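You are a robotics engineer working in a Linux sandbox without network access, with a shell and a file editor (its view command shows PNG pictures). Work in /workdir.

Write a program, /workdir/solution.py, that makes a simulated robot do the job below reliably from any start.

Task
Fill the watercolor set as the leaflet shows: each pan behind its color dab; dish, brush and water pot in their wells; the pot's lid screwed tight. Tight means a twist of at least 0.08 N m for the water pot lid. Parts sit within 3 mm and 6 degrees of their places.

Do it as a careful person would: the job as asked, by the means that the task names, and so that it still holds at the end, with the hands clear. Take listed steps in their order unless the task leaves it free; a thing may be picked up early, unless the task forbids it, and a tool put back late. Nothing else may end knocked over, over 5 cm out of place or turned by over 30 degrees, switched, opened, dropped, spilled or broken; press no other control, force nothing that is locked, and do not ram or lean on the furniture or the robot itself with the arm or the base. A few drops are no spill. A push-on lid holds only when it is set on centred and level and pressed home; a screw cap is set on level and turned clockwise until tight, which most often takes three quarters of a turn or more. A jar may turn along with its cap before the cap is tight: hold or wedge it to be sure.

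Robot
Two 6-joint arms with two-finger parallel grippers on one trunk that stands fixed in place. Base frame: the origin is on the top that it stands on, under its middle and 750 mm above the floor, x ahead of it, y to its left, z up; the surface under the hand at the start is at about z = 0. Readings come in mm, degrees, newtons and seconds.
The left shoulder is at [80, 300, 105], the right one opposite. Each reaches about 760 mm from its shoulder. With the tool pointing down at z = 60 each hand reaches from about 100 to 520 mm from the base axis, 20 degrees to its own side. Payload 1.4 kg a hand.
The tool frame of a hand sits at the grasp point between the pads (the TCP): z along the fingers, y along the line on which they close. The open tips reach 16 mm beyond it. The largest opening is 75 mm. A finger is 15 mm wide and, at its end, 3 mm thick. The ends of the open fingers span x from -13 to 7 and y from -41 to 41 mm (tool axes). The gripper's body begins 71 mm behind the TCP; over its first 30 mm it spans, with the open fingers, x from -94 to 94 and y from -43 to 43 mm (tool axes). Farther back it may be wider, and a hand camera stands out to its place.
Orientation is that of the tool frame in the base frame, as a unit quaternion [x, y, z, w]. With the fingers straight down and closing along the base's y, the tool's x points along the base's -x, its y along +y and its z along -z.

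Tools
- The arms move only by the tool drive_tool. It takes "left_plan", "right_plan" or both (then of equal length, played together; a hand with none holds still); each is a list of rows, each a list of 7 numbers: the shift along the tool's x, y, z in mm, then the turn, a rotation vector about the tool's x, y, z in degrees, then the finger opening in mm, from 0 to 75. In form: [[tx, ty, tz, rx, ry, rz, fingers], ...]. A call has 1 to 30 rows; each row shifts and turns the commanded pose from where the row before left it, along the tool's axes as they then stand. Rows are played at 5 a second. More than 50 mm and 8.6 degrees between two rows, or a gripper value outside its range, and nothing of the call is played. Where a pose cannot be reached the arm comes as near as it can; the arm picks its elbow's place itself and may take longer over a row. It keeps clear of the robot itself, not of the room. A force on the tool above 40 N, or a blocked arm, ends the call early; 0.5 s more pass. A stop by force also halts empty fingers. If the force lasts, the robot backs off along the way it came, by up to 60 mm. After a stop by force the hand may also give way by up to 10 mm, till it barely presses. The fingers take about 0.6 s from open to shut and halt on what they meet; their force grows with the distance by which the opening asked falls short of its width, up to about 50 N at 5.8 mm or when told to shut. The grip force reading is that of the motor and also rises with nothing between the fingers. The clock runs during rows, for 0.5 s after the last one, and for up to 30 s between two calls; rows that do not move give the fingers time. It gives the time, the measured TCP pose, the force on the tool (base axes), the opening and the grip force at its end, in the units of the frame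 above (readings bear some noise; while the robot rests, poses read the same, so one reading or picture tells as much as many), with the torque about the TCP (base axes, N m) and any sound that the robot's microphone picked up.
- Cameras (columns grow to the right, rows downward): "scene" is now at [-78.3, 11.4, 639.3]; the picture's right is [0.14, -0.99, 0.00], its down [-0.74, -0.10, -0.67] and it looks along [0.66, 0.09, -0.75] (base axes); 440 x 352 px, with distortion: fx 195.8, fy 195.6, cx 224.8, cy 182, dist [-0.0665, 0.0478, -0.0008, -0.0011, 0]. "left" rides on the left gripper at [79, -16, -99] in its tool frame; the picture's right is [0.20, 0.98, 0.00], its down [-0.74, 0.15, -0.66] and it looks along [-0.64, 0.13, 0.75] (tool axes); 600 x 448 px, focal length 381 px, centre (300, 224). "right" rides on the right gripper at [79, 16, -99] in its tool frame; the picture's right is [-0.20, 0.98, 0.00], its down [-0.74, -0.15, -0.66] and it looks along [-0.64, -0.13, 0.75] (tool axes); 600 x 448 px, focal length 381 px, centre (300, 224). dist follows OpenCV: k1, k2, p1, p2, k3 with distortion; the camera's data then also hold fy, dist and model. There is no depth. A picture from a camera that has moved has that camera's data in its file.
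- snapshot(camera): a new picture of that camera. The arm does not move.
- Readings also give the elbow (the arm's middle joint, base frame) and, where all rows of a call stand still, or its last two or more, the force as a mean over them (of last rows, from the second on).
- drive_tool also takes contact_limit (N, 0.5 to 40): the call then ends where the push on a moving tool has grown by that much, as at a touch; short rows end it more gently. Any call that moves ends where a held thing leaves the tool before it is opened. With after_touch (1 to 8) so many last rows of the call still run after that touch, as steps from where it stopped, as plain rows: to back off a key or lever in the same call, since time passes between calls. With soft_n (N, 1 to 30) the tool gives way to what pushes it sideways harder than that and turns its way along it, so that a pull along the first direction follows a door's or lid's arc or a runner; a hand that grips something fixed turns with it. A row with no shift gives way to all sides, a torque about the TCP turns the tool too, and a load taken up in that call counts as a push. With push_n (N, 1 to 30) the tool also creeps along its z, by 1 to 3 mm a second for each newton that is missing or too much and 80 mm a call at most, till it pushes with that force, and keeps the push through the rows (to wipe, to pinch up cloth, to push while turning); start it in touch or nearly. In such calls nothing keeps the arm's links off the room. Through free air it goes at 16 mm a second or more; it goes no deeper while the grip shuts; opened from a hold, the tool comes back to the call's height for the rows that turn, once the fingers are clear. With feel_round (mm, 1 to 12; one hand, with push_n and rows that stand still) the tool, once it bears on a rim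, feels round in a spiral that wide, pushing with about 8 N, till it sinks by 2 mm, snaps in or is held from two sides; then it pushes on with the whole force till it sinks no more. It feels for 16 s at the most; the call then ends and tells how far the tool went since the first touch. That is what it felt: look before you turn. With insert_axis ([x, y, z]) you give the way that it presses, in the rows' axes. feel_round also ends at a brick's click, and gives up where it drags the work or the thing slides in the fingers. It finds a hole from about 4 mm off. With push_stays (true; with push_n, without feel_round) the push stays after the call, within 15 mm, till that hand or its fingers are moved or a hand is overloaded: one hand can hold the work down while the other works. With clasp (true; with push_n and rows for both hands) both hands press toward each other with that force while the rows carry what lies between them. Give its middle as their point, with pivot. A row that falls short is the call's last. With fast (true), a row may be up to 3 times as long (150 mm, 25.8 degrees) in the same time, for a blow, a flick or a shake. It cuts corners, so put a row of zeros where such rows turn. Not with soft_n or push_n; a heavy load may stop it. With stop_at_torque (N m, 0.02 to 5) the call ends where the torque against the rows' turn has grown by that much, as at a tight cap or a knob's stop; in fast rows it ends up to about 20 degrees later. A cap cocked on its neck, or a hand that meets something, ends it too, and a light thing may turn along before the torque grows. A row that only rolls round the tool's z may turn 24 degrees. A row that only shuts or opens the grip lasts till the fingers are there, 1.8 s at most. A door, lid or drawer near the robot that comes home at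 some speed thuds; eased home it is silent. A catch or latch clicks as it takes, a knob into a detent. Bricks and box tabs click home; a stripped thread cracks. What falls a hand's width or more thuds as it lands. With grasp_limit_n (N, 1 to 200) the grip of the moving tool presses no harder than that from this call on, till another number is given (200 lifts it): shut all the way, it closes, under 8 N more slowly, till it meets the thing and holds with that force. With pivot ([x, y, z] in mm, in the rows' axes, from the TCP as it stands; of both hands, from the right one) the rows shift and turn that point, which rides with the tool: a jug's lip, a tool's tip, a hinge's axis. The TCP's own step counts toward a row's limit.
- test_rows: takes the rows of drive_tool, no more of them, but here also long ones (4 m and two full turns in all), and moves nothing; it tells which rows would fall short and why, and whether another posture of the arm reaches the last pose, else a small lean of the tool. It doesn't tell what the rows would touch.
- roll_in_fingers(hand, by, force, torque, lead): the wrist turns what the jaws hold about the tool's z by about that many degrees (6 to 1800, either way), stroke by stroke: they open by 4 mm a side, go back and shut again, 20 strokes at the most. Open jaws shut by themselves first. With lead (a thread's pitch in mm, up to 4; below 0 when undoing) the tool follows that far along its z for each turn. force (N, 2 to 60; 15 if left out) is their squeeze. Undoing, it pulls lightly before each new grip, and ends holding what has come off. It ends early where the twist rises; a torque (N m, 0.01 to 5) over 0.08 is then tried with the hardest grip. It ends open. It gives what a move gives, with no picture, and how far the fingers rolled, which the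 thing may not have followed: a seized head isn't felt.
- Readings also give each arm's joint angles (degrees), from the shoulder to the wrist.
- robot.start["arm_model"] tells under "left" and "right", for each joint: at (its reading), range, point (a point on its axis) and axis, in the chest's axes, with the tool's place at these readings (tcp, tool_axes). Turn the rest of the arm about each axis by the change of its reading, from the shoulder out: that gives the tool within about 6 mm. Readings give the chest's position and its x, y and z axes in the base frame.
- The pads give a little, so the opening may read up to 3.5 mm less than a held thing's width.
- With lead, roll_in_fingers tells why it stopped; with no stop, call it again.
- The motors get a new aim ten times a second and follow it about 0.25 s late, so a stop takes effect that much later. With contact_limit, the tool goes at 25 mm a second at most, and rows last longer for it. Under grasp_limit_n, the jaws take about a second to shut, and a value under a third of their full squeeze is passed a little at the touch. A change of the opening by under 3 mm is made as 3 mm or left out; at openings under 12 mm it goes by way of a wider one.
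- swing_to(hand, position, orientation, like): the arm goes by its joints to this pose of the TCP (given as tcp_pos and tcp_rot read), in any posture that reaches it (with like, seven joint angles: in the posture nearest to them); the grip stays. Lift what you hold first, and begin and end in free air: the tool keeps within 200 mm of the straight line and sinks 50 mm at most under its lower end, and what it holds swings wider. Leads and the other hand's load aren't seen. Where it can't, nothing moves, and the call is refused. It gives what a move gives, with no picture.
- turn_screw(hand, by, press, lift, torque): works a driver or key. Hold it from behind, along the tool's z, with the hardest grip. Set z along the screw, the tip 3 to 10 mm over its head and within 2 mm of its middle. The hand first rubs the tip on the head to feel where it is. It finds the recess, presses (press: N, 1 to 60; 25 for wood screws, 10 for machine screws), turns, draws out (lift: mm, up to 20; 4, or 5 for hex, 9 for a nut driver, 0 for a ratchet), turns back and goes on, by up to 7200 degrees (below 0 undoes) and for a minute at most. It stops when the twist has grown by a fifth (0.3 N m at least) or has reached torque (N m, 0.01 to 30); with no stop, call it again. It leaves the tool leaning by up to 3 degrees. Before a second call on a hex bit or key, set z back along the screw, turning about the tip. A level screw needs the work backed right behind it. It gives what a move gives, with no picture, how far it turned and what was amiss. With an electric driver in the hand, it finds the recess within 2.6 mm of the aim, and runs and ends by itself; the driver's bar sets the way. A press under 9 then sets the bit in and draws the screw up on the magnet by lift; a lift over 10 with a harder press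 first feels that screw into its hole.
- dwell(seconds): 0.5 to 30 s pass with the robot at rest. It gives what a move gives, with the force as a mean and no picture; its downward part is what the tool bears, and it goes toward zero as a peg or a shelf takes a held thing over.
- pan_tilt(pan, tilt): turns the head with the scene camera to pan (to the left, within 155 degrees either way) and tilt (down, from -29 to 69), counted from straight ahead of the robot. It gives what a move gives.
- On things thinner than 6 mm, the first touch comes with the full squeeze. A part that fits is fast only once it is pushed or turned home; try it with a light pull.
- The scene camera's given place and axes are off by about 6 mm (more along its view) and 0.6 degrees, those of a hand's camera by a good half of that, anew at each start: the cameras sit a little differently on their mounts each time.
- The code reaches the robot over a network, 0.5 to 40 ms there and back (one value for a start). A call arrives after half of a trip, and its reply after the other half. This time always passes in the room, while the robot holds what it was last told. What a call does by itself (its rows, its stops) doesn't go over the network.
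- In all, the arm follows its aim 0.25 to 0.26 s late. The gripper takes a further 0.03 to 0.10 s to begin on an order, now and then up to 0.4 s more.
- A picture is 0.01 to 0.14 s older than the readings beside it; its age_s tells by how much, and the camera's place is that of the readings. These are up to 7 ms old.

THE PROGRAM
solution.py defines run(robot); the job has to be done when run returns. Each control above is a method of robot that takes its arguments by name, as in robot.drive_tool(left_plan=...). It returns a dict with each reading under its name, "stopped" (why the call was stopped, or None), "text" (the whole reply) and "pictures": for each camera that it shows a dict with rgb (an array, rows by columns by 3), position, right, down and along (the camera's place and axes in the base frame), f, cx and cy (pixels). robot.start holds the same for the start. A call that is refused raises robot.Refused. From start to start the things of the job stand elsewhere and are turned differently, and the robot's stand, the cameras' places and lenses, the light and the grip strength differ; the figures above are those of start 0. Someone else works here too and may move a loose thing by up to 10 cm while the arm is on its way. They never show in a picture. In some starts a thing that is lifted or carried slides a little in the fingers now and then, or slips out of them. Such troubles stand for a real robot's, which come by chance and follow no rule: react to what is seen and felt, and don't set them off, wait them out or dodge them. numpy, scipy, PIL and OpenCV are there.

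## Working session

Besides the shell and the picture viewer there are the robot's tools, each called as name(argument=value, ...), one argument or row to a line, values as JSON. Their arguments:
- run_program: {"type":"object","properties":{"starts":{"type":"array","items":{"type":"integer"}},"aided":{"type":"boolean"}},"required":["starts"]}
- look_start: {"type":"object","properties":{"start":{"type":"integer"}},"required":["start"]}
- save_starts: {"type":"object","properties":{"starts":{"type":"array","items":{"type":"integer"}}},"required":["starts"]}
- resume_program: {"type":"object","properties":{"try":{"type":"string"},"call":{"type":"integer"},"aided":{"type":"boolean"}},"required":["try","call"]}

Start 0 reads:
t: 0.0
left_tcp_pos: [398.4, 297.6, 131.1]
left_tcp_rot: [-0.001, 1.0, -0.002, 0.0]
left_wrist_force: [0.0, -0.1, -0.3]
left_ft_torque: [0.0, 0.01, -0.01]
left_finger_gap: 74.9
left_grasp_force: 0.1
left_joint angles: [0.3, 25.0, 0.0, 72.7, 82.4, 89.8, 0.3]
left_elbow: [191.1, 299.0, 343.9]
right_tcp_pos: [399.3, -297.7, 130.2]
right_tcp_rot: [0.0, 1.0, 0.002, 0.003]
right_wrist_force: [0.0, 0.5, -0.3]
right_ft_torque: [0.01, -0.01, -0.01]
right_finger_gap: 74.9
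right_grasp_force: 0.1
right_joint angles: [0.3, 24.9, 0.0, 72.9, 81.9, 89.8, 0.3]
right_elbow: [191.1, -299.1, 344.9]
chest position: [-0.2, -0.0, 104.9]
chest axes: [[1.0, 0.0, 0.0], [0.0, 1.0, 0.0], [0.0, 0.0, 1.0]]
head pan, tilt: [7.9, 48.2]
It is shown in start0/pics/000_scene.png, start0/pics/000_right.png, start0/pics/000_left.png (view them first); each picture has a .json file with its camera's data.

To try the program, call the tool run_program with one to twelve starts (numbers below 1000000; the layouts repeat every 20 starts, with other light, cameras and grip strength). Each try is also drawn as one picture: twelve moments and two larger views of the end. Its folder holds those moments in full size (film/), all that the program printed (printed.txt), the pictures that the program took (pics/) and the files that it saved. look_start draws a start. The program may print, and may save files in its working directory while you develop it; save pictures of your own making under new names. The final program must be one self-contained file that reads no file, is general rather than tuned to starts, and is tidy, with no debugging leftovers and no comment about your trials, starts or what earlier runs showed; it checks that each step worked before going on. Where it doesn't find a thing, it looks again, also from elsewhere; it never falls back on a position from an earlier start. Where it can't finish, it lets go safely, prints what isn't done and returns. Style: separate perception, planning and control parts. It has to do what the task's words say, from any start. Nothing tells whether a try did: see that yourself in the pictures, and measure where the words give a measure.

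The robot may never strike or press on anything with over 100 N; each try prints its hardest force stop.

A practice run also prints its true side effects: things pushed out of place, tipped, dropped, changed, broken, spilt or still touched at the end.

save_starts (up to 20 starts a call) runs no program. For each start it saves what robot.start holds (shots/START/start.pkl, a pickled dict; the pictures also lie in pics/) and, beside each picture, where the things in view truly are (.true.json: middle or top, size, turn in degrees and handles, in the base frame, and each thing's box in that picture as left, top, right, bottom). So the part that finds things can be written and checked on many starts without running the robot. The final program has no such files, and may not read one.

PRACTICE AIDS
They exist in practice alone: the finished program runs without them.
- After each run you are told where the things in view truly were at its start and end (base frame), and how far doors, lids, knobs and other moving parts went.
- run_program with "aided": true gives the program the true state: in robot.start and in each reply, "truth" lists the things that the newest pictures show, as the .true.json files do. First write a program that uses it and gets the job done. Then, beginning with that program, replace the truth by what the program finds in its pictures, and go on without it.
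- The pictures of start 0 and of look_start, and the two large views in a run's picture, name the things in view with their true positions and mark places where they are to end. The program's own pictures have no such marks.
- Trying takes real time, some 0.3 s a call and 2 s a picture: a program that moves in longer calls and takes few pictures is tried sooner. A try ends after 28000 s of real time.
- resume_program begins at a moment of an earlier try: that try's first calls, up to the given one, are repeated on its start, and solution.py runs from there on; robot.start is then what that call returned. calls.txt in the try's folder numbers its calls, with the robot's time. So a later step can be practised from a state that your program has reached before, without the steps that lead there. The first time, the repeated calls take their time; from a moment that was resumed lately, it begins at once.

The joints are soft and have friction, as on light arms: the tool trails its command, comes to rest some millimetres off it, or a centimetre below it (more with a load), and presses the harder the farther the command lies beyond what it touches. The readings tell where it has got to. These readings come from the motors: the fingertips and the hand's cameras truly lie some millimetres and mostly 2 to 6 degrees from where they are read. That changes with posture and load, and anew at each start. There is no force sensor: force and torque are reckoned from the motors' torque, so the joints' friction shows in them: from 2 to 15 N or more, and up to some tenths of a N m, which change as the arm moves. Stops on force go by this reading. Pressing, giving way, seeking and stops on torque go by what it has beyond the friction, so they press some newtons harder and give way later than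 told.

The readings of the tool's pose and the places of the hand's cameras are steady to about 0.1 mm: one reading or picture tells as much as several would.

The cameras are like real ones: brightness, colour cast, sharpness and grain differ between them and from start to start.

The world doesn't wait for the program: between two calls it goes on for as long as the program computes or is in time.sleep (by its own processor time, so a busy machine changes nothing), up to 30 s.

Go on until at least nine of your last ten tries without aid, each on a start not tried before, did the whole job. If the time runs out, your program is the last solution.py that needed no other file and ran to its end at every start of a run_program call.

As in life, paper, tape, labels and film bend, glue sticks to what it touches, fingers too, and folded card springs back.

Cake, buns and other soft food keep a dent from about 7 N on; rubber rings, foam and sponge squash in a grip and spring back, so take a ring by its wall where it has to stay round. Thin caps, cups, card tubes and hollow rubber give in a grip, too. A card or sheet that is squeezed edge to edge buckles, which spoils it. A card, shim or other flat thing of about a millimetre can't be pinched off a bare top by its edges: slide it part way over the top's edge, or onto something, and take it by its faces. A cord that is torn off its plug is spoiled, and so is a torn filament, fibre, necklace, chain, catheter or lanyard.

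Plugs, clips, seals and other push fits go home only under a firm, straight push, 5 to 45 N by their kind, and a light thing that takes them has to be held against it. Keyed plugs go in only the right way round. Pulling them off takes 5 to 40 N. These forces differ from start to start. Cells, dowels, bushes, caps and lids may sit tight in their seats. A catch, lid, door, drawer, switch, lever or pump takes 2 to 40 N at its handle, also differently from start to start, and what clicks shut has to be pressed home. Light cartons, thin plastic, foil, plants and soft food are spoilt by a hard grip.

```bash
cd /workdir; ls -laR . | head -50; cat start0/pics/*.json; nproc; free -g; python3 -c "import numpy, scipy, cv2, PIL; print(numpy.__version__, scipy.__version__, cv2.__version__, PIL.__version__)"; python3 --version
```

```text
.:
total 16
drwxr-xr-x  4 agent agent 4096 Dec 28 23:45 .
drwxr-xr-x 22 root  root  4096 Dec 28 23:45 ..
drwxr-xr-x  2 agent agent 4096 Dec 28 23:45 pics
drwxr-xr-x  3 agent agent 4096 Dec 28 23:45 start0

./pics:
total 8
drwxr-xr-x 2 agent agent 4096 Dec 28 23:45 .
drwxr-xr-x 4 agent agent 4096 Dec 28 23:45 ..

./start0:
total 12
drwxr-xr-x 3 agent agent 4096 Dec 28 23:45 .
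drwxr-xr-x 4 agent agent 4096 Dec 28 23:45 ..
drwxr-xr-x 2 agent agent 4096 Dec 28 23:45 pics

./start0/pics:
total 908
drwxr-xr-x 2 agent agent   4096 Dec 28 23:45 .
drwxr-xr-x 3 agent agent   4096 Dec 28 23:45 ..
-rw-r--r-- 1 agent agent    195 Jan  1  1970 000_left.json
-rw-r--r-- 1 agent agent 326769 Jan  1  1970 000_left.png
-rw-r--r-- 1 agent agent    196 Jan  1  1970 000_right.json
-rw-r--r-- 1 agent agent 311372 Jan  1  1970 000_right.png
-rw-r--r-- 1 agent agent    273 Jan  1  1970 000_scene.json
-rw-r--r-- 1 agent agent 265812 Jan  1  1970 000_scene.png
{"position": [318.7, 280.6, 231.1], "right": [-0.2033, 0.9791, -0.0033], "down": [0.7393, 0.1558, 0.6551], "along": [0.642, 0.1307, -0.7555], "f": 381.0, "cx": 300.0, "cy": 224.0, "age_s": 0.021}{"position": [319.4, -282.6, 228.0], "right": [0.2041, 0.979, 0.0048], "down": [0.7352, -0.1566, 0.6595], "along": [0.6464, -0.1311, -0.7517], "f": 381.0, "cx": 300.0, "cy": 224.0, "age_s": 0.033}{"position": [-78.3, 11.4, 639.3], "right": [0.1375, -0.9905, 0.0], "down": [-0.738, -0.1025, -0.6669], "along": [0.6606, 0.0917, -0.7451], "f": 195.8, "cx": 224.8, "cy": 182.0, "fy": 195.6, "dist": [-0.0665, 0.0478, -0.0008, -0.0011, 0], "model": "radial", "age_s": 0.047}2
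               total        used        free      shared  buff/cache   available
Mem:               3           0           3           0           0           3
Swap:              0           0           0
2.3.5 1.16.1 4.12.0 12.3.0
Python 3.13.15
```

View /workdir/start0/pics/000_scene.png

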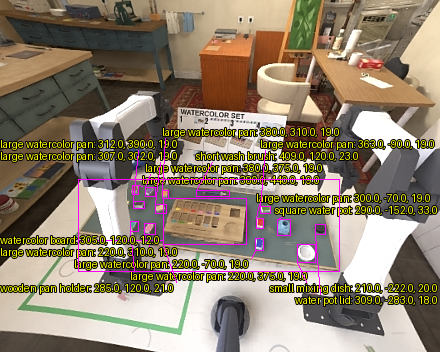

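View /workdir/start0/pics/000_right.png

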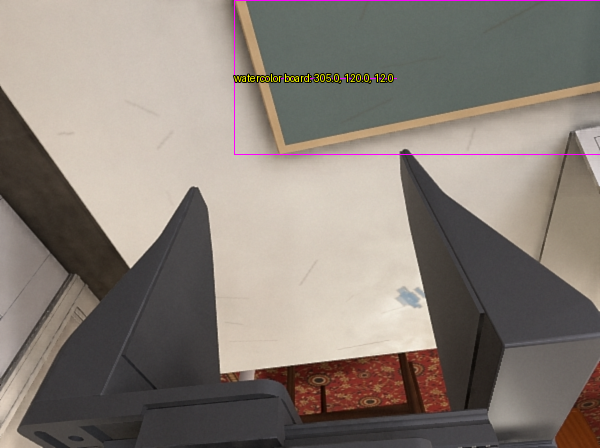

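View /workdir/start0/pics/000_left.png

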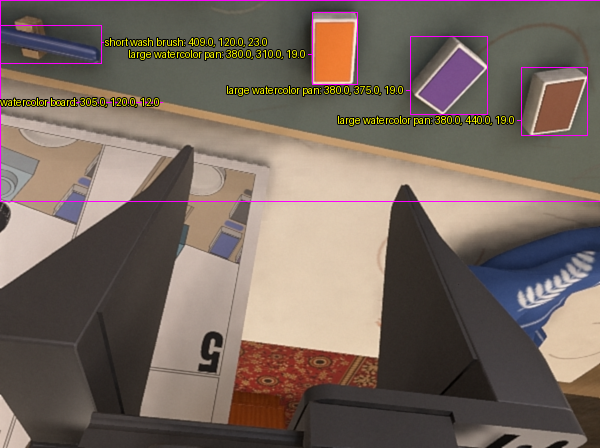

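save_starts(
  starts=[0,1,2,3,4,5,6,7,8,9,10,11,12,13,14,15,16,17,18,19],
)

```text
shots/0: start.pkl, pics/000_scene.true.json, pics/000_right.true.json, pics/000_left.true.json
shots/1: start.pkl, pics/000_scene.true.json, pics/000_right.true.json, pics/000_left.true.json
shots/2: start.pkl, pics/000_scene.true.json, pics/000_right.true.json, pics/000_left.true.json
shots/3: start.pkl, pics/000_scene.true.json, pics/000_right.true.json, pics/000_left.true.json
shots/4: start.pkl, pics/000_scene.true.json, pics/000_right.true.json, pics/000_left.true.json
shots/5: start.pkl, pics/000_scene.true.json, pics/000_right.true.json, pics/000_left.true.json
shots/6: start.pkl, pics/000_scene.true.json, pics/000_right.true.json, pics/000_left.true.json
shots/7: start.pkl, pics/000_scene.true.json, pics/000_right.true.json, pics/000_left.true.json
shots/8: start.pkl, pics/000_scene.true.json, pics/000_right.true.json, pics/000_left.true.json
shots/9: start.pkl, pics/000_scene.true.json, pics/000_right.true.json, pics/000_left.true.json
shots/10: start.pkl, pics/000_scene.true.json, pics/000_right.true.json, pics/000_left.true.json
shots/11: start.pkl, pics/000_scene.true.json, pics/000_right.true.json, pics/000_left.true.json
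shots/12: start.pkl, pics/000_scene.true.json, pics/000_right.true.json, pics/000_left.true.json
shots/13: start.pkl, pics/000_scene.true.json, pics/000_right.true.json, pics/000_left.true.json
shots/14: start.pkl, pics/000_scene.true.json, pics/000_right.true.json, pics/000_left.true.json
shots/15: start.pkl, pics/000_scene.true.json, pics/000_right.true.json, pics/000_left.true.json
shots/16: start.pkl, pics/000_scene.true.json, pics/000_right.true.json, pics/000_left.true.json
shots/17: start.pkl, pics/000_scene.true.json, pics/000_right.true.json, pics/000_left.true.json
shots/18: start.pkl, pics/000_scene.true.json, pics/000_right.true.json, pics/000_left.true.json
shots/19: start.pkl, pics/000_scene.true.json, pics/000_right.true.json, pics/000_left.true.json
```

look_start(
  start=1,
)

```text
t: 0.0
left_tcp_pos: [398.5, 297.9, 131.4]
left_tcp_rot: [-0.002, 1.0, -0.002, 0.001]
left_wrist_force: [0.4, -0.1, 0.1]
left_ft_torque: [-0.02, -0.02, -0.01]
left_finger_gap: 74.9
left_grasp_force: 0.1
left_joint angles: [0.2, 25.0, 0.0, 72.6, 82.4, 89.8, 0.4]
left_elbow: [190.9, 299.0, 344.2]
right_tcp_pos: [397.1, -297.5, 131.1]
right_tcp_rot: [0.001, 1.0, 0.002, -0.002]
right_wrist_force: [-0.3, -0.5, 0.5]
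right_ft_torque: [-0.02, -0.03, 0.01]
right_finger_gap: 74.9
right_grasp_force: 0.2
right_joint angles: [0.2, 24.9, 0.0, 72.8, 82.5, 89.8, 0.4]
right_elbow: [191.0, -299.3, 344.9]
chest position: [-0.0, 0.0, 104.9]
chest axes: [[1.0, 0.0, 0.0], [0.0, 1.0, 0.0], [0.0, 0.0, 1.0]]
head pan, tilt: [8.2, 53.9]
pictures: runs/002_start1/pics/000_scene.png, runs/002_start1/pics/000_right.png, runs/002_start1/pics/000_left.png
```

```bash
cd /workdir; ls -R shots/0; cat shots/0/pics/000_scene.true.json; echo; cat shots/0/pics/000_left.true.json; python3 -c "
import pickle
s=pickle.load(open('shots/0/start.pkl','rb'))
for k,v in s.items():
    if k=='pictures':
        for c,p in v.items(): print(c,{a:(b if a!='rgb' else b.shape) for a,b in p.items()})
    else: print(k,repr(v))
"
```

```text
shots/0:
pics
start.pkl

shots/0/pics:
000_left.json
000_left.png
000_left.true.json
000_right.json
000_right.png
000_right.true.json
000_scene.json
000_scene.png
000_scene.true.json
{"time_s": 0.0, "things": [{"name": "large watercolor pan", "centre": [380.0, 440.0, 19.0], "size": [22.0, 32.0, 14.0], "yaw": -68.0, "tilt": 0, "foot_top_z": [12.0, 26.0], "box": [132, 185, 138, 194]}, {"name": "large watercolor pan", "centre": [300.0, -70.0, 19.0], "size": [22.0, 32.0, 14.0], "yaw": -89.0, "tilt": 0, "foot_top_z": [12.0, 26.0], "box": [256, 218, 263, 228]}, {"name": "square water pot", "centre": [290.0, -152.0, 33.0], "size": [36.0, 36.0, 41.0], "yaw": 81.0, "tilt": 0, "foot_top_z": [12.0, 53.0], "box": [277, 219, 290, 235]}, {"name": "large watercolor pan", "centre": [220.0, 310.0, 19.0], "size": [22.0, 32.0, 14.0], "yaw": -99.0, "tilt": 0, "foot_top_z": [12.0, 26.0], "box": [144, 223, 155, 234]}, {"name": "large watercolor pan", "centre": [380.0, 375.0, 19.0], "size": [22.0, 32.0, 14.0], "yaw":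 -110.0, "tilt": 0, "foot_top_z": [12.0, 26.0], "box": [145, 187, 155, 196]}, {"name": "short wash brush", "centre": [409.0, 120.0, 23.0], "size": [140.0, 8.0, 8.0], "yaw": -90.0, "tilt": 11, "foot_top_z": [18.0, 28.0], "box": [196, 190, 229, 196]}, {"name": "large watercolor pan", "centre": [220.0, -70.0, 19.0], "size": [22.0, 32.0, 14.0], "yaw": -95.0, "tilt": 0, "foot_top_z": [12.0, 26.0], "box": [255, 238, 263, 250]}, {"name": "large watercolor pan", "centre": [220.0, 375.0, 19.0], "size": [22.0, 32.0, 14.0], "yaw": -94.0, "tilt": 0, "foot_top_z": [12.0, 26.0], "box": [130, 221, 138, 231]}, {"name": "large watercolor pan", "centre": [363.0, -90.0, 19.0], "size": [22.0, 32.0, 14.0], "yaw": 19.0, "tilt": 0, "foot_top_z": [12.0, 26.0], "box": [260, 206, 270, 213]}, {"name": "large watercolor pan", "centre": [307.0, 302.0, 19.0], "size": [22.0, 32.0, 14.0], "yaw": -143.0, "tilt": 0, "foot_top_z": [12.0, 26.0], "box": [155, 204, 166, 213]}, {"name": "small mixing dish", "centre": [210.0, -222.0, 20.0], "size": [52.0, 52.0, 15.0], "yaw": 155.0, "tilt": 0, "foot_top_z": [12.0, 27.0], "box": [297, 244, 315, 262]}, {"name": "large watercolor pan", "centre": [312.0, 390.0, 19.0], "size": [22.0, 32.0, 14.0], "yaw": -175.0, "tilt": 0, "foot_top_z": [12.0, 26.0], "box": [133, 201, 144, 208]}, {"name": "large watercolor pan", "centre": [380.0, 310.0, 19.0], "size": [22.0, 32.0, 14.0], "yaw": -76.0, "tilt": 0, "foot_top_z": [12.0, 26.0], "box": [162, 190, 168, 198]}, {"name": "water pot lid", "centre": [309.0, -283.0, 18.0], "size": [33.0, 33.0, 12.0], "yaw": 88.0, "tilt": 0, "foot_top_z": [12.0, 24.0], "box": [315, 224, 325, 234]}, {"name": "watercolor board", "centre": [305.0, 120.0, 12.0], "size": [880.0, 270.0, 23.0], "yaw": -90.0, "tilt": 0, "foot_top_z": [0.0, 23.0], "box": [78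, 179, 339, 271]}, {"name": "wooden pan holder", "centre": [285.0, 120.0, 21.0], "size": [270.0, 140.0, 18.0], "yaw": -90.0, "tilt": 0, "foot_top_z": [12.0, 30.0], "box": [163, 198, 246, 244]}]}
{"time_s": 0.0, "things": [{"name": "large watercolor pan", "centre": [380.0, 440.0, 19.0], "size": [22.0, 32.0, 14.0], "yaw": -68.0, "tilt": 0, "foot_top_z": [12.0, 26.0], "box": [521, 67, 587, 135]}, {"name": "large watercolor pan", "centre": [300.0, -70.0, 19.0], "size": [22.0, 32.0, 14.0], "yaw": -89.0, "tilt": 0, "foot_top_z": [12.0, 26.0]}, {"name": "square water pot", "centre": [290.0, -152.0, 33.0], "size": [36.0, 36.0, 41.0], "yaw": 81.0, "tilt": 0, "foot_top_z": [12.0, 53.0]}, {"name": "large watercolor pan", "centre": [220.0, 310.0, 19.0], "size": [22.0, 32.0, 14.0], "yaw": -99.0, "tilt": 0, "foot_top_z": [12.0, 26.0]}, {"name": "large watercolor pan", "centre": [380.0, 375.0, 19.0], "size": [22.0, 32.0, 14.0], "yaw": -110.0, "tilt": 0, "foot_top_z": [12.0, 26.0], "box": [410, 36, 487, 114]}, {"name": "short wash brush", "centre": [409.0, 120.0, 23.0], "size": [140.0, 8.0, 8.0], "yaw": -90.0, "tilt": 11, "foot_top_z": [18.0, 28.0], "box": [0, 25, 101, 63]}, {"name": "large watercolor pan", "centre": [220.0, -70.0, 19.0], "size": [22.0, 32.0, 14.0], "yaw": -95.0, "tilt": 0, "foot_top_z": [12.0, 26.0]}, {"name": "large watercolor pan", "centre": [220.0, 375.0, 19.0], "size": [22.0, 32.0, 14.0], "yaw": -94.0, "tilt": 0, "foot_top_z": [12.0, 26.0]}, {"name": "large watercolor pan", "centre": [363.0, -90.0, 19.0], "size": [22.0, 32.0, 14.0], "yaw": 19.0, "tilt": 0, "foot_top_z": [12.0, 26.0]}, {"name": "large watercolor pan", "centre": [307.0, 302.0, 19.0], "size": [22.0, 32.0, 14.0], "yaw": -143.0, "tilt": 0, "foot_top_z": [12.0, 26.0]}, {"name": "small mixing dish", "centre":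 [210.0, -222.0, 20.0], "size": [52.0, 52.0, 15.0], "yaw": 155.0, "tilt": 0, "foot_top_z": [12.0, 27.0]}, {"name": "large watercolor pan", "centre": [312.0, 390.0, 19.0], "size": [22.0, 32.0, 14.0], "yaw": -175.0, "tilt": 0, "foot_top_z": [12.0, 26.0]}, {"name": "large watercolor pan", "centre": [380.0, 310.0, 19.0], "size": [22.0, 32.0, 14.0], "yaw": -76.0, "tilt": 0, "foot_top_z": [12.0, 26.0], "box": [312, 12, 357, 84]}, {"name": "water pot lid", "centre": [309.0, -283.0, 18.0], "size": [33.0, 33.0, 12.0], "yaw": 88.0, "tilt": 0, "foot_top_z": [12.0, 24.0]}, {"name": "watercolor board", "centre": [305.0, 120.0, 12.0], "size": [880.0, 270.0, 23.0], "yaw": -90.0, "tilt": 0, "foot_top_z": [0.0, 23.0], "box": [0, 0, 600, 201]}, {"name": "wooden pan holder", "centre": [285.0, 120.0, 21.0], "size": [270.0, 140.0, 18.0], "yaw": -90.0, "tilt": 0, "foot_top_z": [12.0, 30.0]}]}stopped None
text 't: 0.0\nleft_tcp_pos: [398.4, 297.6, 131.1]\nleft_tcp_rot: [-0.001, 1.0, -0.002, 0.0]\nleft_wrist_force: [0.0, -0.1, -0.3]\nleft_ft_torque: [0.0, 0.01, -0.01]\nleft_finger_gap: 74.9\nleft_grasp_force: 0.1\nleft_joint angles: [0.3, 25.0, 0.0, 72.7, 82.4, 89.8, 0.3]\nleft_elbow: [191.1, 299.0, 343.9]\nright_tcp_pos: [399.3, -297.7, 130.2]\nright_tcp_rot: [0.0, 1.0, 0.002, 0.003]\nright_wrist_force: [0.0, 0.5, -0.3]\nright_ft_torque: [0.01, -0.01, -0.01]\nright_finger_gap: 74.9\nright_grasp_force: 0.1\nright_joint angles: [0.3, 24.9, 0.0, 72.9, 81.9, 89.8, 0.3]\nright_elbow: [191.1, -299.1, 344.9]\nchest position: [-0.2, -0.0, 104.9]\nchest axes: [[1.0, 0.0, 0.0], [0.0, 1.0, 0.0], [0.0, 0.0, 1.0]]\nhead pan, tilt: [7.9, 48.2]'
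t 0.0
left_tcp_pos [398.4, 297.6, 131.1]
left_tcp_rot [-0.001, 1.0, -0.002, 0.0]
left_wrist_force [0.0, -0.1, -0.3]
left_ft_torque [0.0, 0.01, -0.01]
left_finger_gap 74.9
left_grasp_force 0.1
left_joint angles [0.3, 25.0, 0.0, 72.7, 82.4, 89.8, 0.3]
left_elbow [191.1, 299.0, 343.9]
right_tcp_pos [399.3, -297.7, 130.2]
right_tcp_rot [0.0, 1.0, 0.002, 0.003]
right_wrist_force [0.0, 0.5, -0.3]
right_ft_torque [0.01, -0.01, -0.01]
right_finger_gap 74.9
right_grasp_force 0.1
right_joint angles [0.3, 24.9, 0.0, 72.9, 81.9, 89.8, 0.3]
right_elbow [191.1, -299.1, 344.9]
chest position [-0.2, -0.0, 104.9]
chest axes [[1.0, 0.0, 0.0], [0.0, 1.0, 0.0], [0.0, 0.0, 1.0]]
head pan, tilt [7.9, 48.2]
scene {'position': array([-78.3,  11.4, 639.3]), 'right': array([ 0.1375, -0.9905,  0.    ]), 'down': array([-0.738 , -0.1025, -0.6669]), 'along': array([ 0.6606,  0.0917, -0.7451]), 'f': 195.8, 'cx': 224.8, 'cy': 182.0, 'fy': 195.6, 'dist': array([-0.0665,  0.0478, -0.0008, -0.0011,  0.    ]), 'model': 'radial', 'age_s': 0.047, 'rgb': (352, 440, 3)}
right {'position': array([ 319.4, -282.6,  228. ]), 'right': array([0.2041, 0.979 , 0.0048]), 'down': array([ 0.7352, -0.1566,  0.6595]), 'along': array([ 0.6464, -0.1311, -0.7517]), 'f': 381.0, 'cx': 300.0, 'cy': 224.0, 'age_s': 0.033, 'rgb': (448, 600, 3)}
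left {'position': array([318.7, 280.6, 231.1]), 'right': array([-0.2033,  0.9791, -0.0033]), 'down': array([0.7393, 0.1558, 0.6551]), 'along': array([ 0.642 ,  0.1307, -0.7555]), 'f': 381.0, 'cx': 300.0, 'cy': 224.0, 'age_s': 0.021, 'rgb': (448, 600, 3)}
arm_model {'left': {'at': [0.27, 24.98, 0.0, 72.68, 82.35, 89.81, 0.33], 'range': [[-148.0, 173.0], [-88.0, 118.0], [0.0, 0.0], [2.0, 175.0], [-88.0, 88.0], [2.0, 178.0], [-118.0, 118.0]], 'point': [[60.0, 300.0, -40.9], [80.0, 299.9, 0.0], [80.0, 299.9, 0.0], [191.5, 299.3, 239.3], [442.3, 298.2, 266.2], [481.8, 298.0, 192.2], [442.3, 298.1, 156.9]], 'axis': [[0.0, 0.0, -1.0], [0.0048, 1.0, 0.0], [0.0, 0.0, 0.0], [0.0048, 1.0, 0.0], [0.0048, 1.0, 0.0], [1.0, -0.0048, -0.0001], [0.0001, 0.0033, 1.0]], 'slides': [False, False, False, False, False, False, False], 'tcp': [398.3, 297.6, 25.9], 'tool_axes': [[-1.0, -0.001, 0.0001], [-0.001, 1.0, -0.0033], [-0.0001, -0.0033, -1.0]]}, 'right': {'at': [0.25, 24.89, 0.0, 72.86, 81.9, 89.76, 0.29], 'range': [[-148.0, 173.0], [-88.0, 118.0], [0.0, 0.0], [2.0, 175.0], [-88.0, 88.0], [2.0, 178.0], [-118.0, 118.0]], 'point': [[60.0, -300.0, -40.9], [80.0, -299.9, 0.0], [80.0, -299.9, 0.0], [191.1, -299.4, 239.5], [442.0, -298.3, 265.9], [481.9, -298.1, 192.1], [442.6, -298.2, 156.6]], 'axis': [[0.0, 0.0, 1.0], [-0.0044, 1.0, 0.0], [0.0, 0.0, 0.0], [-0.0044, 1.0, 0.0], [-0.0044, 1.0, 0.0], [-1.0, -0.0044, -0.006], [0.006, 0.0043, -1.0]], 'slides': [False, False, False, False, False, False, False], 'tcp': [399.4, -297.6, 25.3], 'tool_axes': [[-1.0, 0.0006, -0.006], [0.0006, 1.0, 0.0043], [0.006, 0.0043, -1.0]]}}
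```

View /workdir/runs/002_start1/pics/000_scene.png

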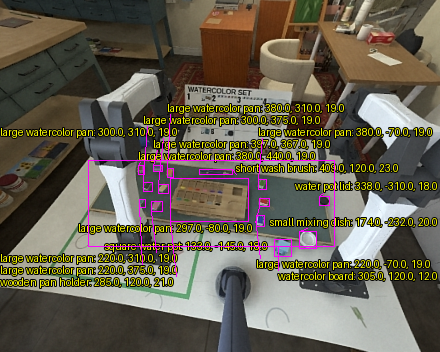

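```bash
cd /workdir; python3 -c "
import json
for s in range(20):
    t=json.load(open(f'shots/{s}/pics/000_scene.true.json'))['things']
    print('--',s, json.load(open(f'shots/{s}/pics/000_scene.json'))['position'])
    P=[]
    for o in sorted(t,key=lambda o:(o['name'],o['centre'][1]>120,o['centre'][0],o['centre'][1])):
        if 'pan' in o['name'] and 'holder' not in o['name']: P.append('(%d,%d,%d|%d%s)'%(*o['centre'],o['yaw'],'' if o['tilt']==0 else ' T%d'%o['tilt']))
        else: print('   ',o['name'],o['centre'],o['size'],o['yaw'],o['tilt'])
    print('   ',len(P),' '.join(P))
"
mkdir -p v; python3 -c "
import pickle,cv2,numpy as np
ims=[]
for s in range(4):
    d=pickle.load(open(f'shots/{s}/start.pkl','rb'))
    im=d['pictures']['scene']['rgb'][70:290,60:380]
    ims.append(cv2.resize(im,None,fx=3,fy=3,interpolation=cv2.INTER_CUBIC))
cv2.imwrite('v/a.png',np.vstack([np.hstack(ims[:2]),np.hstack(ims[2:])])[:,:,::-1])
"
```

```text
-- 0 [-78.3, 11.4, 639.3]
    short wash brush [409.0, 120.0, 23.0] [140.0, 8.0, 8.0] -90.0 11
    small mixing dish [210.0, -222.0, 20.0] [52.0, 52.0, 15.0] 155.0 0
    square water pot [290.0, -152.0, 33.0] [36.0, 36.0, 41.0] 81.0 0
    water pot lid [309.0, -283.0, 18.0] [33.0, 33.0, 12.0] 88.0 0
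    watercolor board [305.0, 120.0, 12.0] [880.0, 270.0, 23.0] -90.0 0
    wooden pan holder [285.0, 120.0, 21.0] [270.0, 140.0, 18.0] -90.0 0
    10 (220,-70,19|-95) (300,-70,19|-89) (363,-90,19|19) (220,310,19|-99) (220,375,19|-94) (307,302,19|-143) (312,390,19|-175) (380,310,19|-76) (380,375,19|-110) (380,440,19|-68)
-- 1 [-84.1, 10.9, 631.3]
    short wash brush [409.0, 120.0, 23.0] [140.0, 8.0, 8.0] -90.0 11
    small mixing dish [174.0, -232.0, 20.0] [52.0, 52.0, 15.0] -69.0 0
    square water pot [133.0, -145.0, 18.0] [36.0, 36.0, 41.0] 126.0 90
    water pot lid [338.0, -310.0, 18.0] [33.0, 33.0, 12.0] -13.0 0
    watercolor board [305.0, 120.0, 12.0] [880.0, 270.0, 23.0] -90.0 0
    wooden pan holder [285.0, 120.0, 21.0] [270.0, 140.0, 18.0] -90.0 0
    10 (220,-70,19|-95) (297,-80,19|-10) (380,-70,19|-110) (220,310,19|-99) (220,375,19|-94) (300,310,19|-110) (300,375,19|-102) (380,310,19|-76) (380,440,19|-68) (397,367,19|7)
-- 2 [-93.2, 20.4, 623.7]
    short wash brush [359.0, 170.0, 23.0] [140.0, 8.0, 8.0] -90.0 11
    small mixing dish [97.0, -138.0, 14.0] [52.0, 52.0, 15.0] 85.0 15
    square water pot [266.0, -254.0, 33.0] [36.0, 36.0, 41.0] 92.0 0
    water pot lid [242.0, -110.0, 18.0] [33.0, 33.0, 12.0] 173.0 0
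    12 (178,-20,19|-140) (250,-20,19|-89) (330,-20,19|-110) (170,360,19|-99) (170,425,19|-94) (170,490,19|-83) (250,360,19|-110) (250,425,19|-102) (254,503,19|114) (330,360,19|-76) (330,425,19|-110) (339,500,19|24)
-- 3 [-83.6, 14.5, 632.6]
    short wash brush [409.0, 120.0, 23.0] [140.0, 8.0, 8.0] -90.0 11
    small mixing dish [166.0, -181.0, 18.0] [52.0, 52.0, 15.0] 42.0 28
    square water pot [362.0, -140.0, 33.0] [36.0, 36.0, 41.0] -82.0 0
    water pot lid [371.0, -274.0, 18.0] [33.0, 33.0, 12.0] -111.0 0
    watercolor board [305.0, 120.0, 12.0] [880.0, 270.0, 23.0] -90.0 0
    wooden pan holder [285.0, 120.0, 21.0] [270.0, 140.0, 18.0] -90.0 0
    10 (220,-70,19|-95) (318,-74,19|86) (380,-70,19|-110) (220,310,19|-99) (220,375,19|-94) (300,310,19|-110) (300,375,19|-102) (362,373,19|11) (370,321,19|-27) (379,427,19|-146)
-- 4 [-77.5, 11.7, 631.3]
    short wash brush [409.0, 120.0, 23.0] [140.0, 8.0, 8.0] -90.0 11
    small mixing dish [211.0, -214.0, 20.0] [52.0, 52.0, 15.0] -48.0 0
    square water pot [294.0, -148.0, 33.0] [36.0, 36.0, 41.0] 56.0 0
    water pot lid [357.0, -276.0, 18.0] [33.0, 33.0, 12.0] 15.0 0
    watercolor board [305.0, 120.0, 12.0] [880.0, 270.0, 23.0] -90.0 0
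    watercolor set leaflet [566.0, 193.0, 133.0] [420.0, 193.0, 265.0] -93.0 0
    10 (220,-70,19|-95) (300,-70,19|-89) (380,-70,19|-110) (220,310,19|-99) (220,375,19|-94) (300,310,19|-110) (300,375,19|-102) (372,435,19|149) (380,310,19|-76) (380,375,19|-110)
-- 5 [-93.2, 5.8, 621.0]
    short wash brush [409.0, 120.0, 23.0] [140.0, 8.0, 8.0] -90.0 11
    small mixing dish [205.0, -216.0, 20.0] [52.0, 52.0, 15.0] 36.0 0
    square water pot [314.0, -134.0, 33.0] [36.0, 36.0, 41.0] 87.0 0
    water pot lid [322.0, -326.0, 15.0] [33.0, 33.0, 12.0] -39.0 38
    watercolor board [305.0, 120.0, 12.0] [880.0, 270.0, 23.0] -90.0 0
    11 (220,-70,19|-95) (300,-70,19|-89) (380,-70,19|-110) (220,310,19|-99) (220,375,19|-94) (300,310,19|-110) (300,375,19|-102) (315,426,19|-39) (380,310,19|-76) (380,375,19|-110) (380,440,19|-68)
-- 6 [-89.0, 21.0, 628.2]
    short wash brush [409.0, 120.0, 23.0] [140.0, 8.0, 8.0] -90.0 11
    small mixing dish [155.0, -224.0, 15.0] [52.0, 52.0, 15.0] 19.0 19
    square water pot [372.0, -198.0, 33.0] [36.0, 36.0, 41.0] 180.0 0
    water pot lid [377.0, -260.0, 18.0] [33.0, 33.0, 12.0] 87.0 0
    watercolor board [305.0, 120.0, 12.0] [880.0, 270.0, 23.0] -90.0 0
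    watercolor set leaflet [565.0, 134.0, 133.0] [420.0, 193.0, 265.0] -89.0 0
    10 (220,-70,19|-95) (300,-70,19|-89) (393,-53,19|43) (220,310,19|-99) (220,375,19|-94) (300,310,19|-110) (300,375,19|-102) (375,358,19|-19) (380,310,19|-76) (380,440,19|-68)
-- 7 [-103.6, 29.8, 618.1]
    short wash brush [359.0, 220.0, 23.0] [140.0, 8.0, 8.0] -90.0 11
    small mixing dish [146.0, -90.0, 20.0] [52.0, 52.0, 15.0] -12.0 0
    square water pot [258.0, -124.0, 33.0] [36.0, 36.0, 41.0] -95.0 0
    water pot lid [286.0, -192.0, 18.0] [33.0, 33.0, 12.0] 15.0 0
    12 (162,45,19|50) (250,30,19|-89) (330,30,19|-110) (170,410,19|-99) (170,475,19|-94) (170,540,19|-83) (250,410,19|-110) (250,475,19|-102) (250,540,19|-77) (322,488,19|-75) (330,410,19|-76) (330,540,19|-68)
-- 8 [-90.5, 8.3, 624.0]
    short wash brush [409.0, 120.0, 23.0] [140.0, 8.0, 8.0] -90.0 11
    small mixing dish [167.0, -184.0, 19.0] [52.0, 52.0, 15.0] -170.0 31
    square water pot [319.0, -301.0, 33.0] [36.0, 36.0, 41.0] 34.0 0
    water pot lid [266.0, -140.0, 18.0] [33.0, 33.0, 12.0] -129.0 0
    watercolor board [305.0, 120.0, 12.0] [880.0, 270.0, 23.0] -90.0 0
    wooden pan holder [285.0, 120.0, 21.0] [270.0, 140.0, 18.0] -90.0 0
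    10 (220,-70,19|-95) (316,-70,19|-20) (380,-70,19|-110) (220,310,19|-99) (220,375,19|-94) (300,310,19|-110) (300,375,19|-102) (380,310,19|-76) (380,375,19|-110) (394,439,19|101)
-- 9 [-83.6, 8.1, 631.4]
    short wash brush [409.0, 120.0, 23.0] [140.0, 8.0, 8.0] -90.0 11
    small mixing dish [237.0, -288.0, 20.0] [52.0, 52.0, 15.0] -59.0 0
    square water pot [319.0, -288.0, 33.0] [36.0, 36.0, 41.0] -101.0 0
    water pot lid [225.0, -129.0, 18.0] [33.0, 33.0, 12.0] 36.0 0
    watercolor board [305.0, 120.0, 12.0] [880.0, 270.0, 23.0] -90.0 0
    wooden pan holder [285.0, 120.0, 21.0] [270.0, 140.0, 18.0] -90.0 0
    10 (220,-70,19|-95) (300,-70,19|-89) (380,-70,19|-110) (220,310,19|-99) (220,375,19|-94) (300,310,19|-110) (300,375,19|-102) (380,310,19|-76) (380,375,19|-110) (380,440,19|-68)
-- 10 [-91.1, 11.2, 623.6]
    short wash brush [409.0, 120.0, 23.0] [140.0, 8.0, 8.0] -90.0 11
    small mixing dish [187.0, -206.0, 20.0] [52.0, 52.0, 15.0] 124.0 0
    square water pot [246.0, -126.0, 33.0] [36.0, 36.0, 41.0] 75.0 0
    water pot lid [315.0, -287.0, 18.0] [33.0, 33.0, 12.0] -77.0 0
    watercolor board [305.0, 120.0, 12.0] [880.0, 270.0, 23.0] -90.0 0
    watercolor set leaflet [575.0, 159.0, 133.0] [420.0, 193.0, 265.0] -85.0 0
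    10 (220,-70,19|-95) (300,-70,19|-89) (364,-70,19|-138) (220,310,19|-99) (220,375,19|-94) (300,310,19|-110) (300,375,19|-102) (366,451,19|-47) (380,310,19|-76) (380,375,19|-110)
-- 11 [-99.8, 15.8, 616.8]
    short wash brush [409.0, 120.0, 23.0] [140.0, 8.0, 8.0] -90.0 11
    small mixing dish [161.0, -194.0, 16.0] [52.0, 52.0, 15.0] -150.0 23
    square water pot [371.0, -135.0, 33.0] [36.0, 36.0, 41.0] -172.0 0
    water pot lid [333.0, -281.0, 18.0] [33.0, 33.0, 12.0] -31.0 0
    watercolor board [305.0, 120.0, 12.0] [880.0, 270.0, 23.0] -90.0 0
    wooden pan holder [285.0, 120.0, 21.0] [270.0, 140.0, 18.0] -90.0 0
    10 (223,-52,19|69) (300,-70,19|-89) (380,-70,19|-110) (220,310,19|-99) (220,375,19|-94) (282,389,19|19) (300,310,19|-110) (380,310,19|-76) (380,375,19|-110) (380,440,19|-68)
-- 12 [-86.3, 23.9, 632.2]
    short wash brush [359.0, 220.0, 23.0] [140.0, 8.0, 8.0] -90.0 11
    small mixing dish [209.0, -89.0, 20.0] [52.0, 52.0, 15.0] 120.0 0
    square water pot [316.0, -103.0, 33.0] [36.0, 36.0, 41.0] 155.0 0
    water pot lid [260.0, -166.0, 18.0] [33.0, 33.0, 12.0] 52.0 0
    12 (170,30,19|-95) (250,30,19|-89) (330,30,19|-110) (170,410,19|-99) (170,475,19|-94) (170,540,19|-83) (250,410,19|-110) (250,475,19|-102) (250,540,19|-77) (314,470,19|-22) (326,390,19|66) (330,540,19|-68)
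-- 13 [-88.9, -23.6, 629.1]Traceback (most recent call last):
  File "<string>", line 9, in <module>
    else: print('   ',o['name'],o['centre'],o['size'],o['yaw'],o['tilt'])
                                            ~^^^^^^^^
KeyError: 'size'
```

View /workdir/v/a.png

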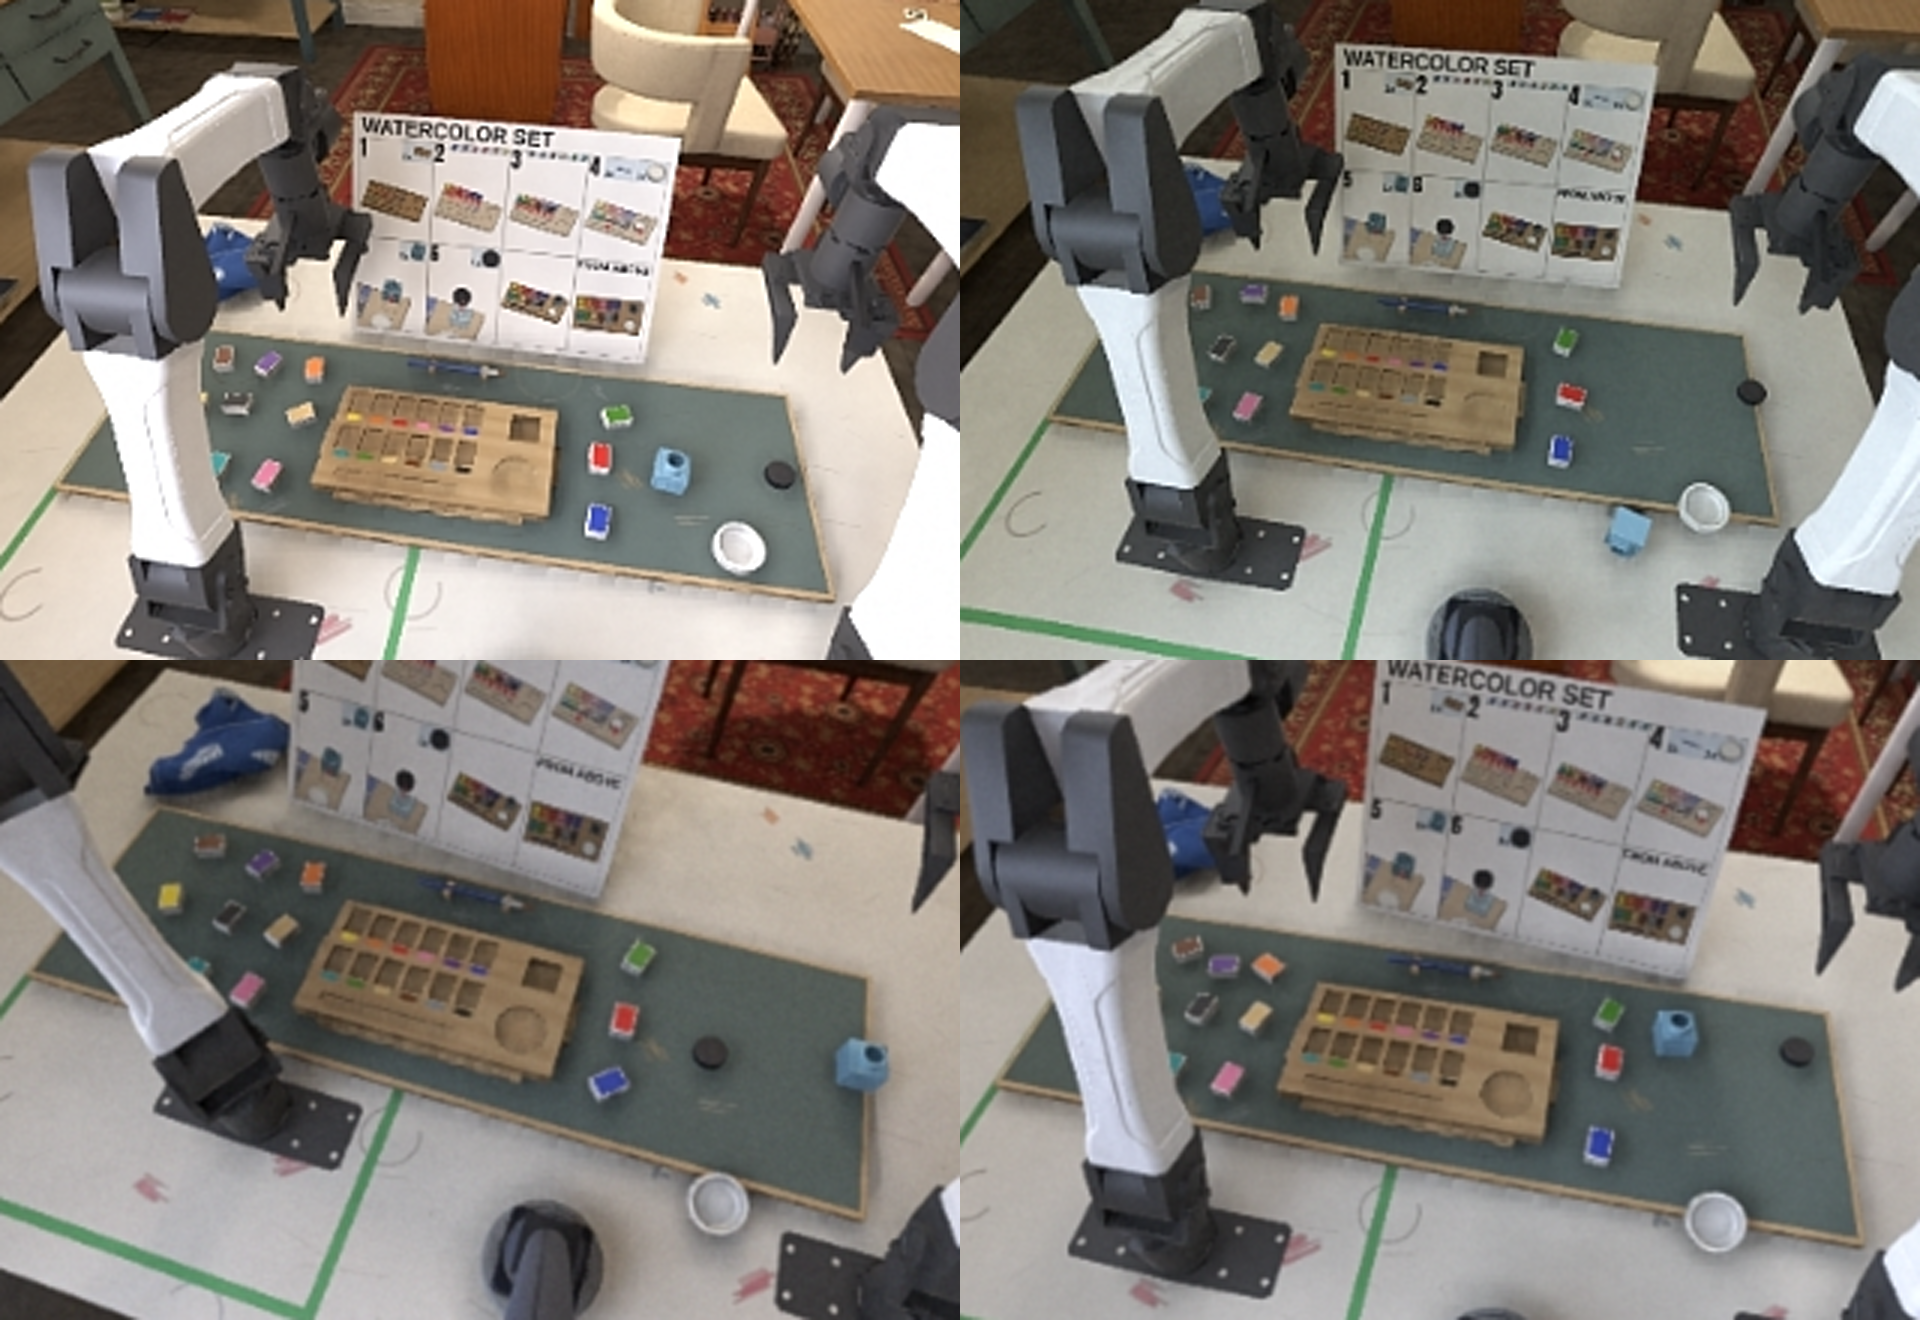

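```bash
cd /workdir; python3 -c "
import json
for s in range(13,20):
    t=json.load(open(f'shots/{s}/pics/000_scene.true.json'))['things']
    print('--',s, json.load(open(f'shots/{s}/pics/000_scene.json'))['position'])
    P=[]
    for o in sorted(t,key=lambda o:(o['name'])):
        if 'size' not in o: print('   ',o); continue
        if 'pan' in o['name'] and 'holder' not in o['name']: P.append('(%d,%d,%d|%d%s)'%(*o['centre'],o['yaw'],'' if o['tilt']==0 else ' T%d'%o['tilt']))
        else: print('   ',o['name'],o['centre'],o['size'],o['yaw'],o['tilt'])
    print('   ',len(P),' '.join(P))
"
python3 -c "
import pickle,cv2,numpy as np
for k in range(2):
  ims=[]
  for s in range(4+8*k,12+8*k):
    d=pickle.load(open(f'shots/{s}/start.pkl','rb'))
    im=d['pictures']['scene']['rgb'][70:290,40:400].copy()
    im=cv2.resize(im,None,fx=2,fy=2,interpolation=cv2.INTER_CUBIC)
    cv2.putText(im,str(s),(5,30),0,1,(255,255,0),2)
    ims.append(im)
  cv2.imwrite(f'v/a{k}.png',np.vstack([np.hstack(ims[i:i+2]) for i in range(0,8,2)])[:,:,::-1])
"
```

```text
-- 13 [-88.9, -23.6, 629.1]
    {'name': 'napkin', 'centre': [562.0, 327.0, 18.0], 'corners': [[538.0, 253.0, 16.0], [649.0, 311.0, 4.0], [607.0, 406.0, 11.0], [454.0, 388.0, 6.0]], 'top_z': 50.0, 'own_corners': [[598.0, 361.0, 1.0], [642.0, 278.0, 1.0], [567.0, 400.0, 1.0], [527.0, 420.0, 1.0]], 'lies_open': 0.22, 'box': [87, 149, 126, 187]}
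    short wash brush [409.0, -80.0, 23.0] [140.0, 8.0, 8.0] -90.0 11
    small mixing dish [220.0, -480.0, 20.0] [52.0, 52.0, 15.0] 80.0 0
    square water pot [256.0, -350.0, 33.0] [36.0, 36.0, 41.0] 29.0 0
    12 (380,240,19|-68) (300,240,19|-77) (300,-270,19|-89) (220,110,19|-99) (370,187,19|23) (233,-255,19|-15) (220,175,19|-94) (220,240,19|-83) (380,-270,19|-110) (300,110,19|-110) (300,175,19|-102) (380,110,19|-76)
-- 14 [-96.7, 14.9, 617.9]
    short wash brush [409.0, 170.0, 23.0] [140.0, 8.0, 8.0] -90.0 11
    small mixing dish [229.0, -243.0, 20.0] [52.0, 52.0, 15.0] -177.0 0
    square water pot [123.0, -76.0, 18.0] [36.0, 36.0, 41.0] -32.0 90
    water pot lid [362.0, -188.0, 18.0] [33.0, 33.0, 12.0] 175.0 0
    watercolor board [305.0, 170.0, 12.0] [880.0, 270.0, 23.0] -90.0 0
    watercolor set leaflet [561.0, 71.0, 133.0] [420.0, 193.0, 265.0] -92.0 0
    wooden pan holder [285.0, 170.0, 21.0] [270.0, 140.0, 18.0] -90.0 0
    9 (380,490,19|-68) (300,-20,19|-89) (220,360,19|-99) (380,425,19|-110) (225,-29,19|113) (220,490,19|-83) (380,-20,19|-110) (300,360,19|-110) (380,360,19|-76)
-- 15 [-94.2, -7.1, 620.3]
    short wash brush [409.0, 20.0, 23.0] [140.0, 8.0, 8.0] -90.0 11
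    small mixing dish [212.0, -373.0, 20.0] [52.0, 52.0, 15.0] 116.0 0
    square water pot [378.0, -245.0, 33.0] [36.0, 36.0, 41.0] -160.0 0
    water pot lid [289.0, -237.0, 18.0] [33.0, 33.0, 12.0] -158.0 0
    12 (364,338,19|-162) (300,340,19|-77) (300,-170,19|-89) (220,210,19|-99) (380,275,19|-110) (239,-165,19|-132) (220,275,19|-94) (220,340,19|-83) (380,-170,19|-110) (319,203,19|124) (312,293,19|-33) (380,210,19|-76)
-- 16 [-82.3, -0.9, 632.5]
    short wash brush [409.0, 120.0, 23.0] [140.0, 8.0, 8.0] -90.0 11
    small mixing dish [276.0, -191.0, 20.0] [52.0, 52.0, 15.0] 96.0 0
    square water pot [312.0, -274.0, 33.0] [36.0, 36.0, 41.0] 83.0 0
    water pot lid [257.0, -310.0, 18.0] [33.0, 33.0, 12.0] 90.0 0
    watercolor board [305.0, 120.0, 12.0] [880.0, 270.0, 23.0] -90.0 0
    wooden pan holder [285.0, 120.0, 21.0] [270.0, 140.0, 18.0] -90.0 0
    10 (380,440,19|-68) (313,-76,19|73) (220,310,19|-99) (375,390,19|29) (220,-70,19|-95) (220,375,19|-94) (380,-70,19|-110) (300,310,19|-110) (300,375,19|-102) (390,324,19|-46)
-- 17 [-102.8, 14.4, 614.5]
    short wash brush [409.0, 120.0, 23.0] [140.0, 8.0, 8.0] -90.0 11
    small mixing dish [201.0, -196.0, 20.0] [52.0, 52.0, 15.0] 75.0 0
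    square water pot [291.0, -200.0, 33.0] [36.0, 36.0, 41.0] -147.0 0
    water pot lid [311.0, -311.0, 18.0] [33.0, 33.0, 12.0] -23.0 0
    watercolor board [305.0, 120.0, 12.0] [880.0, 270.0, 23.0] -90.0 0
    watercolor set leaflet [572.0, 184.0, 133.0] [420.0, 193.0, 265.0] -95.0 0
    wooden pan holder [285.0, 120.0, 21.0] [270.0, 140.0, 18.0] -90.0 0
    9 (380,440,19|-68) (300,-70,19|-89) (220,310,19|-99) (387,358,19|134) (220,-70,19|-95) (380,-70,19|-110) (300,310,19|-110) (308,358,19|-132) (397,291,19|-11)
-- 18 [-89.6, 11.2, 625.2]
    short wash brush [409.0, 120.0, 23.0] [140.0, 8.0, 8.0] -90.0 11
    small mixing dish [247.0, -293.0, 20.0] [52.0, 52.0, 15.0] -129.0 0
    square water pot [356.0, -252.0, 33.0] [36.0, 36.0, 41.0] 104.0 0
    water pot lid [292.0, -152.0, 18.0] [33.0, 33.0, 12.0] 27.0 0
    watercolor board [305.0, 120.0, 12.0] [880.0, 270.0, 23.0] -90.0 0
    watercolor set leaflet [578.0, 140.0, 133.0] [420.0, 193.0, 265.0] -85.0 0
    10 (380,440,19|-68) (300,-70,19|-89) (220,310,19|-99) (383,394,19|-111) (215,-89,19|-84) (220,375,19|-94) (380,-85,19|177) (300,310,19|-110) (313,383,19|103) (380,310,19|-76)
-- 19 [-85.7, 24.0, 632.9]
    {'name': 'napkin', 'centre': [562.0, 577.0, 18.0], 'corners': [[538.0, 503.0, 16.0], [649.0, 561.0, 4.0], [607.0, 656.0, 11.0], [454.0, 638.0, 6.0]], 'top_z': 50.0, 'own_corners': [[598.0, 611.0, 1.0], [642.0, 528.0, 1.0], [567.0, 650.0, 1.0], [527.0, 670.0, 1.0]], 'lies_open': 0.22, 'box': [170, 120, 177, 132]}
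    short wash brush [409.0, 170.0, 23.0] [140.0, 8.0, 8.0] -90.0 11
    small mixing dish [183.0, -133.0, 20.0] [52.0, 52.0, 15.0] 28.0 0
    square water pot [321.0, -86.0, 33.0] [36.0, 36.0, 41.0] 13.0 0
    water pot lid [317.0, -234.0, 18.0] [33.0, 33.0, 12.0] -24.0 0
    watercolor board [305.0, 170.0, 12.0] [880.0, 270.0, 23.0] -90.0 0
    watercolor set leaflet [570.0, 159.0, 133.0] [420.0, 193.0, 265.0] -92.0 0
    wooden pan holder [285.0, 170.0, 21.0] [270.0, 140.0, 18.0] -90.0 0
    8 (300,-20,19|-89) (220,360,19|-99) (380,425,19|-110) (204,-9,19|-122) (220,490,19|-83) (380,-20,19|-110) (300,360,19|-110) (380,360,19|-76)
```

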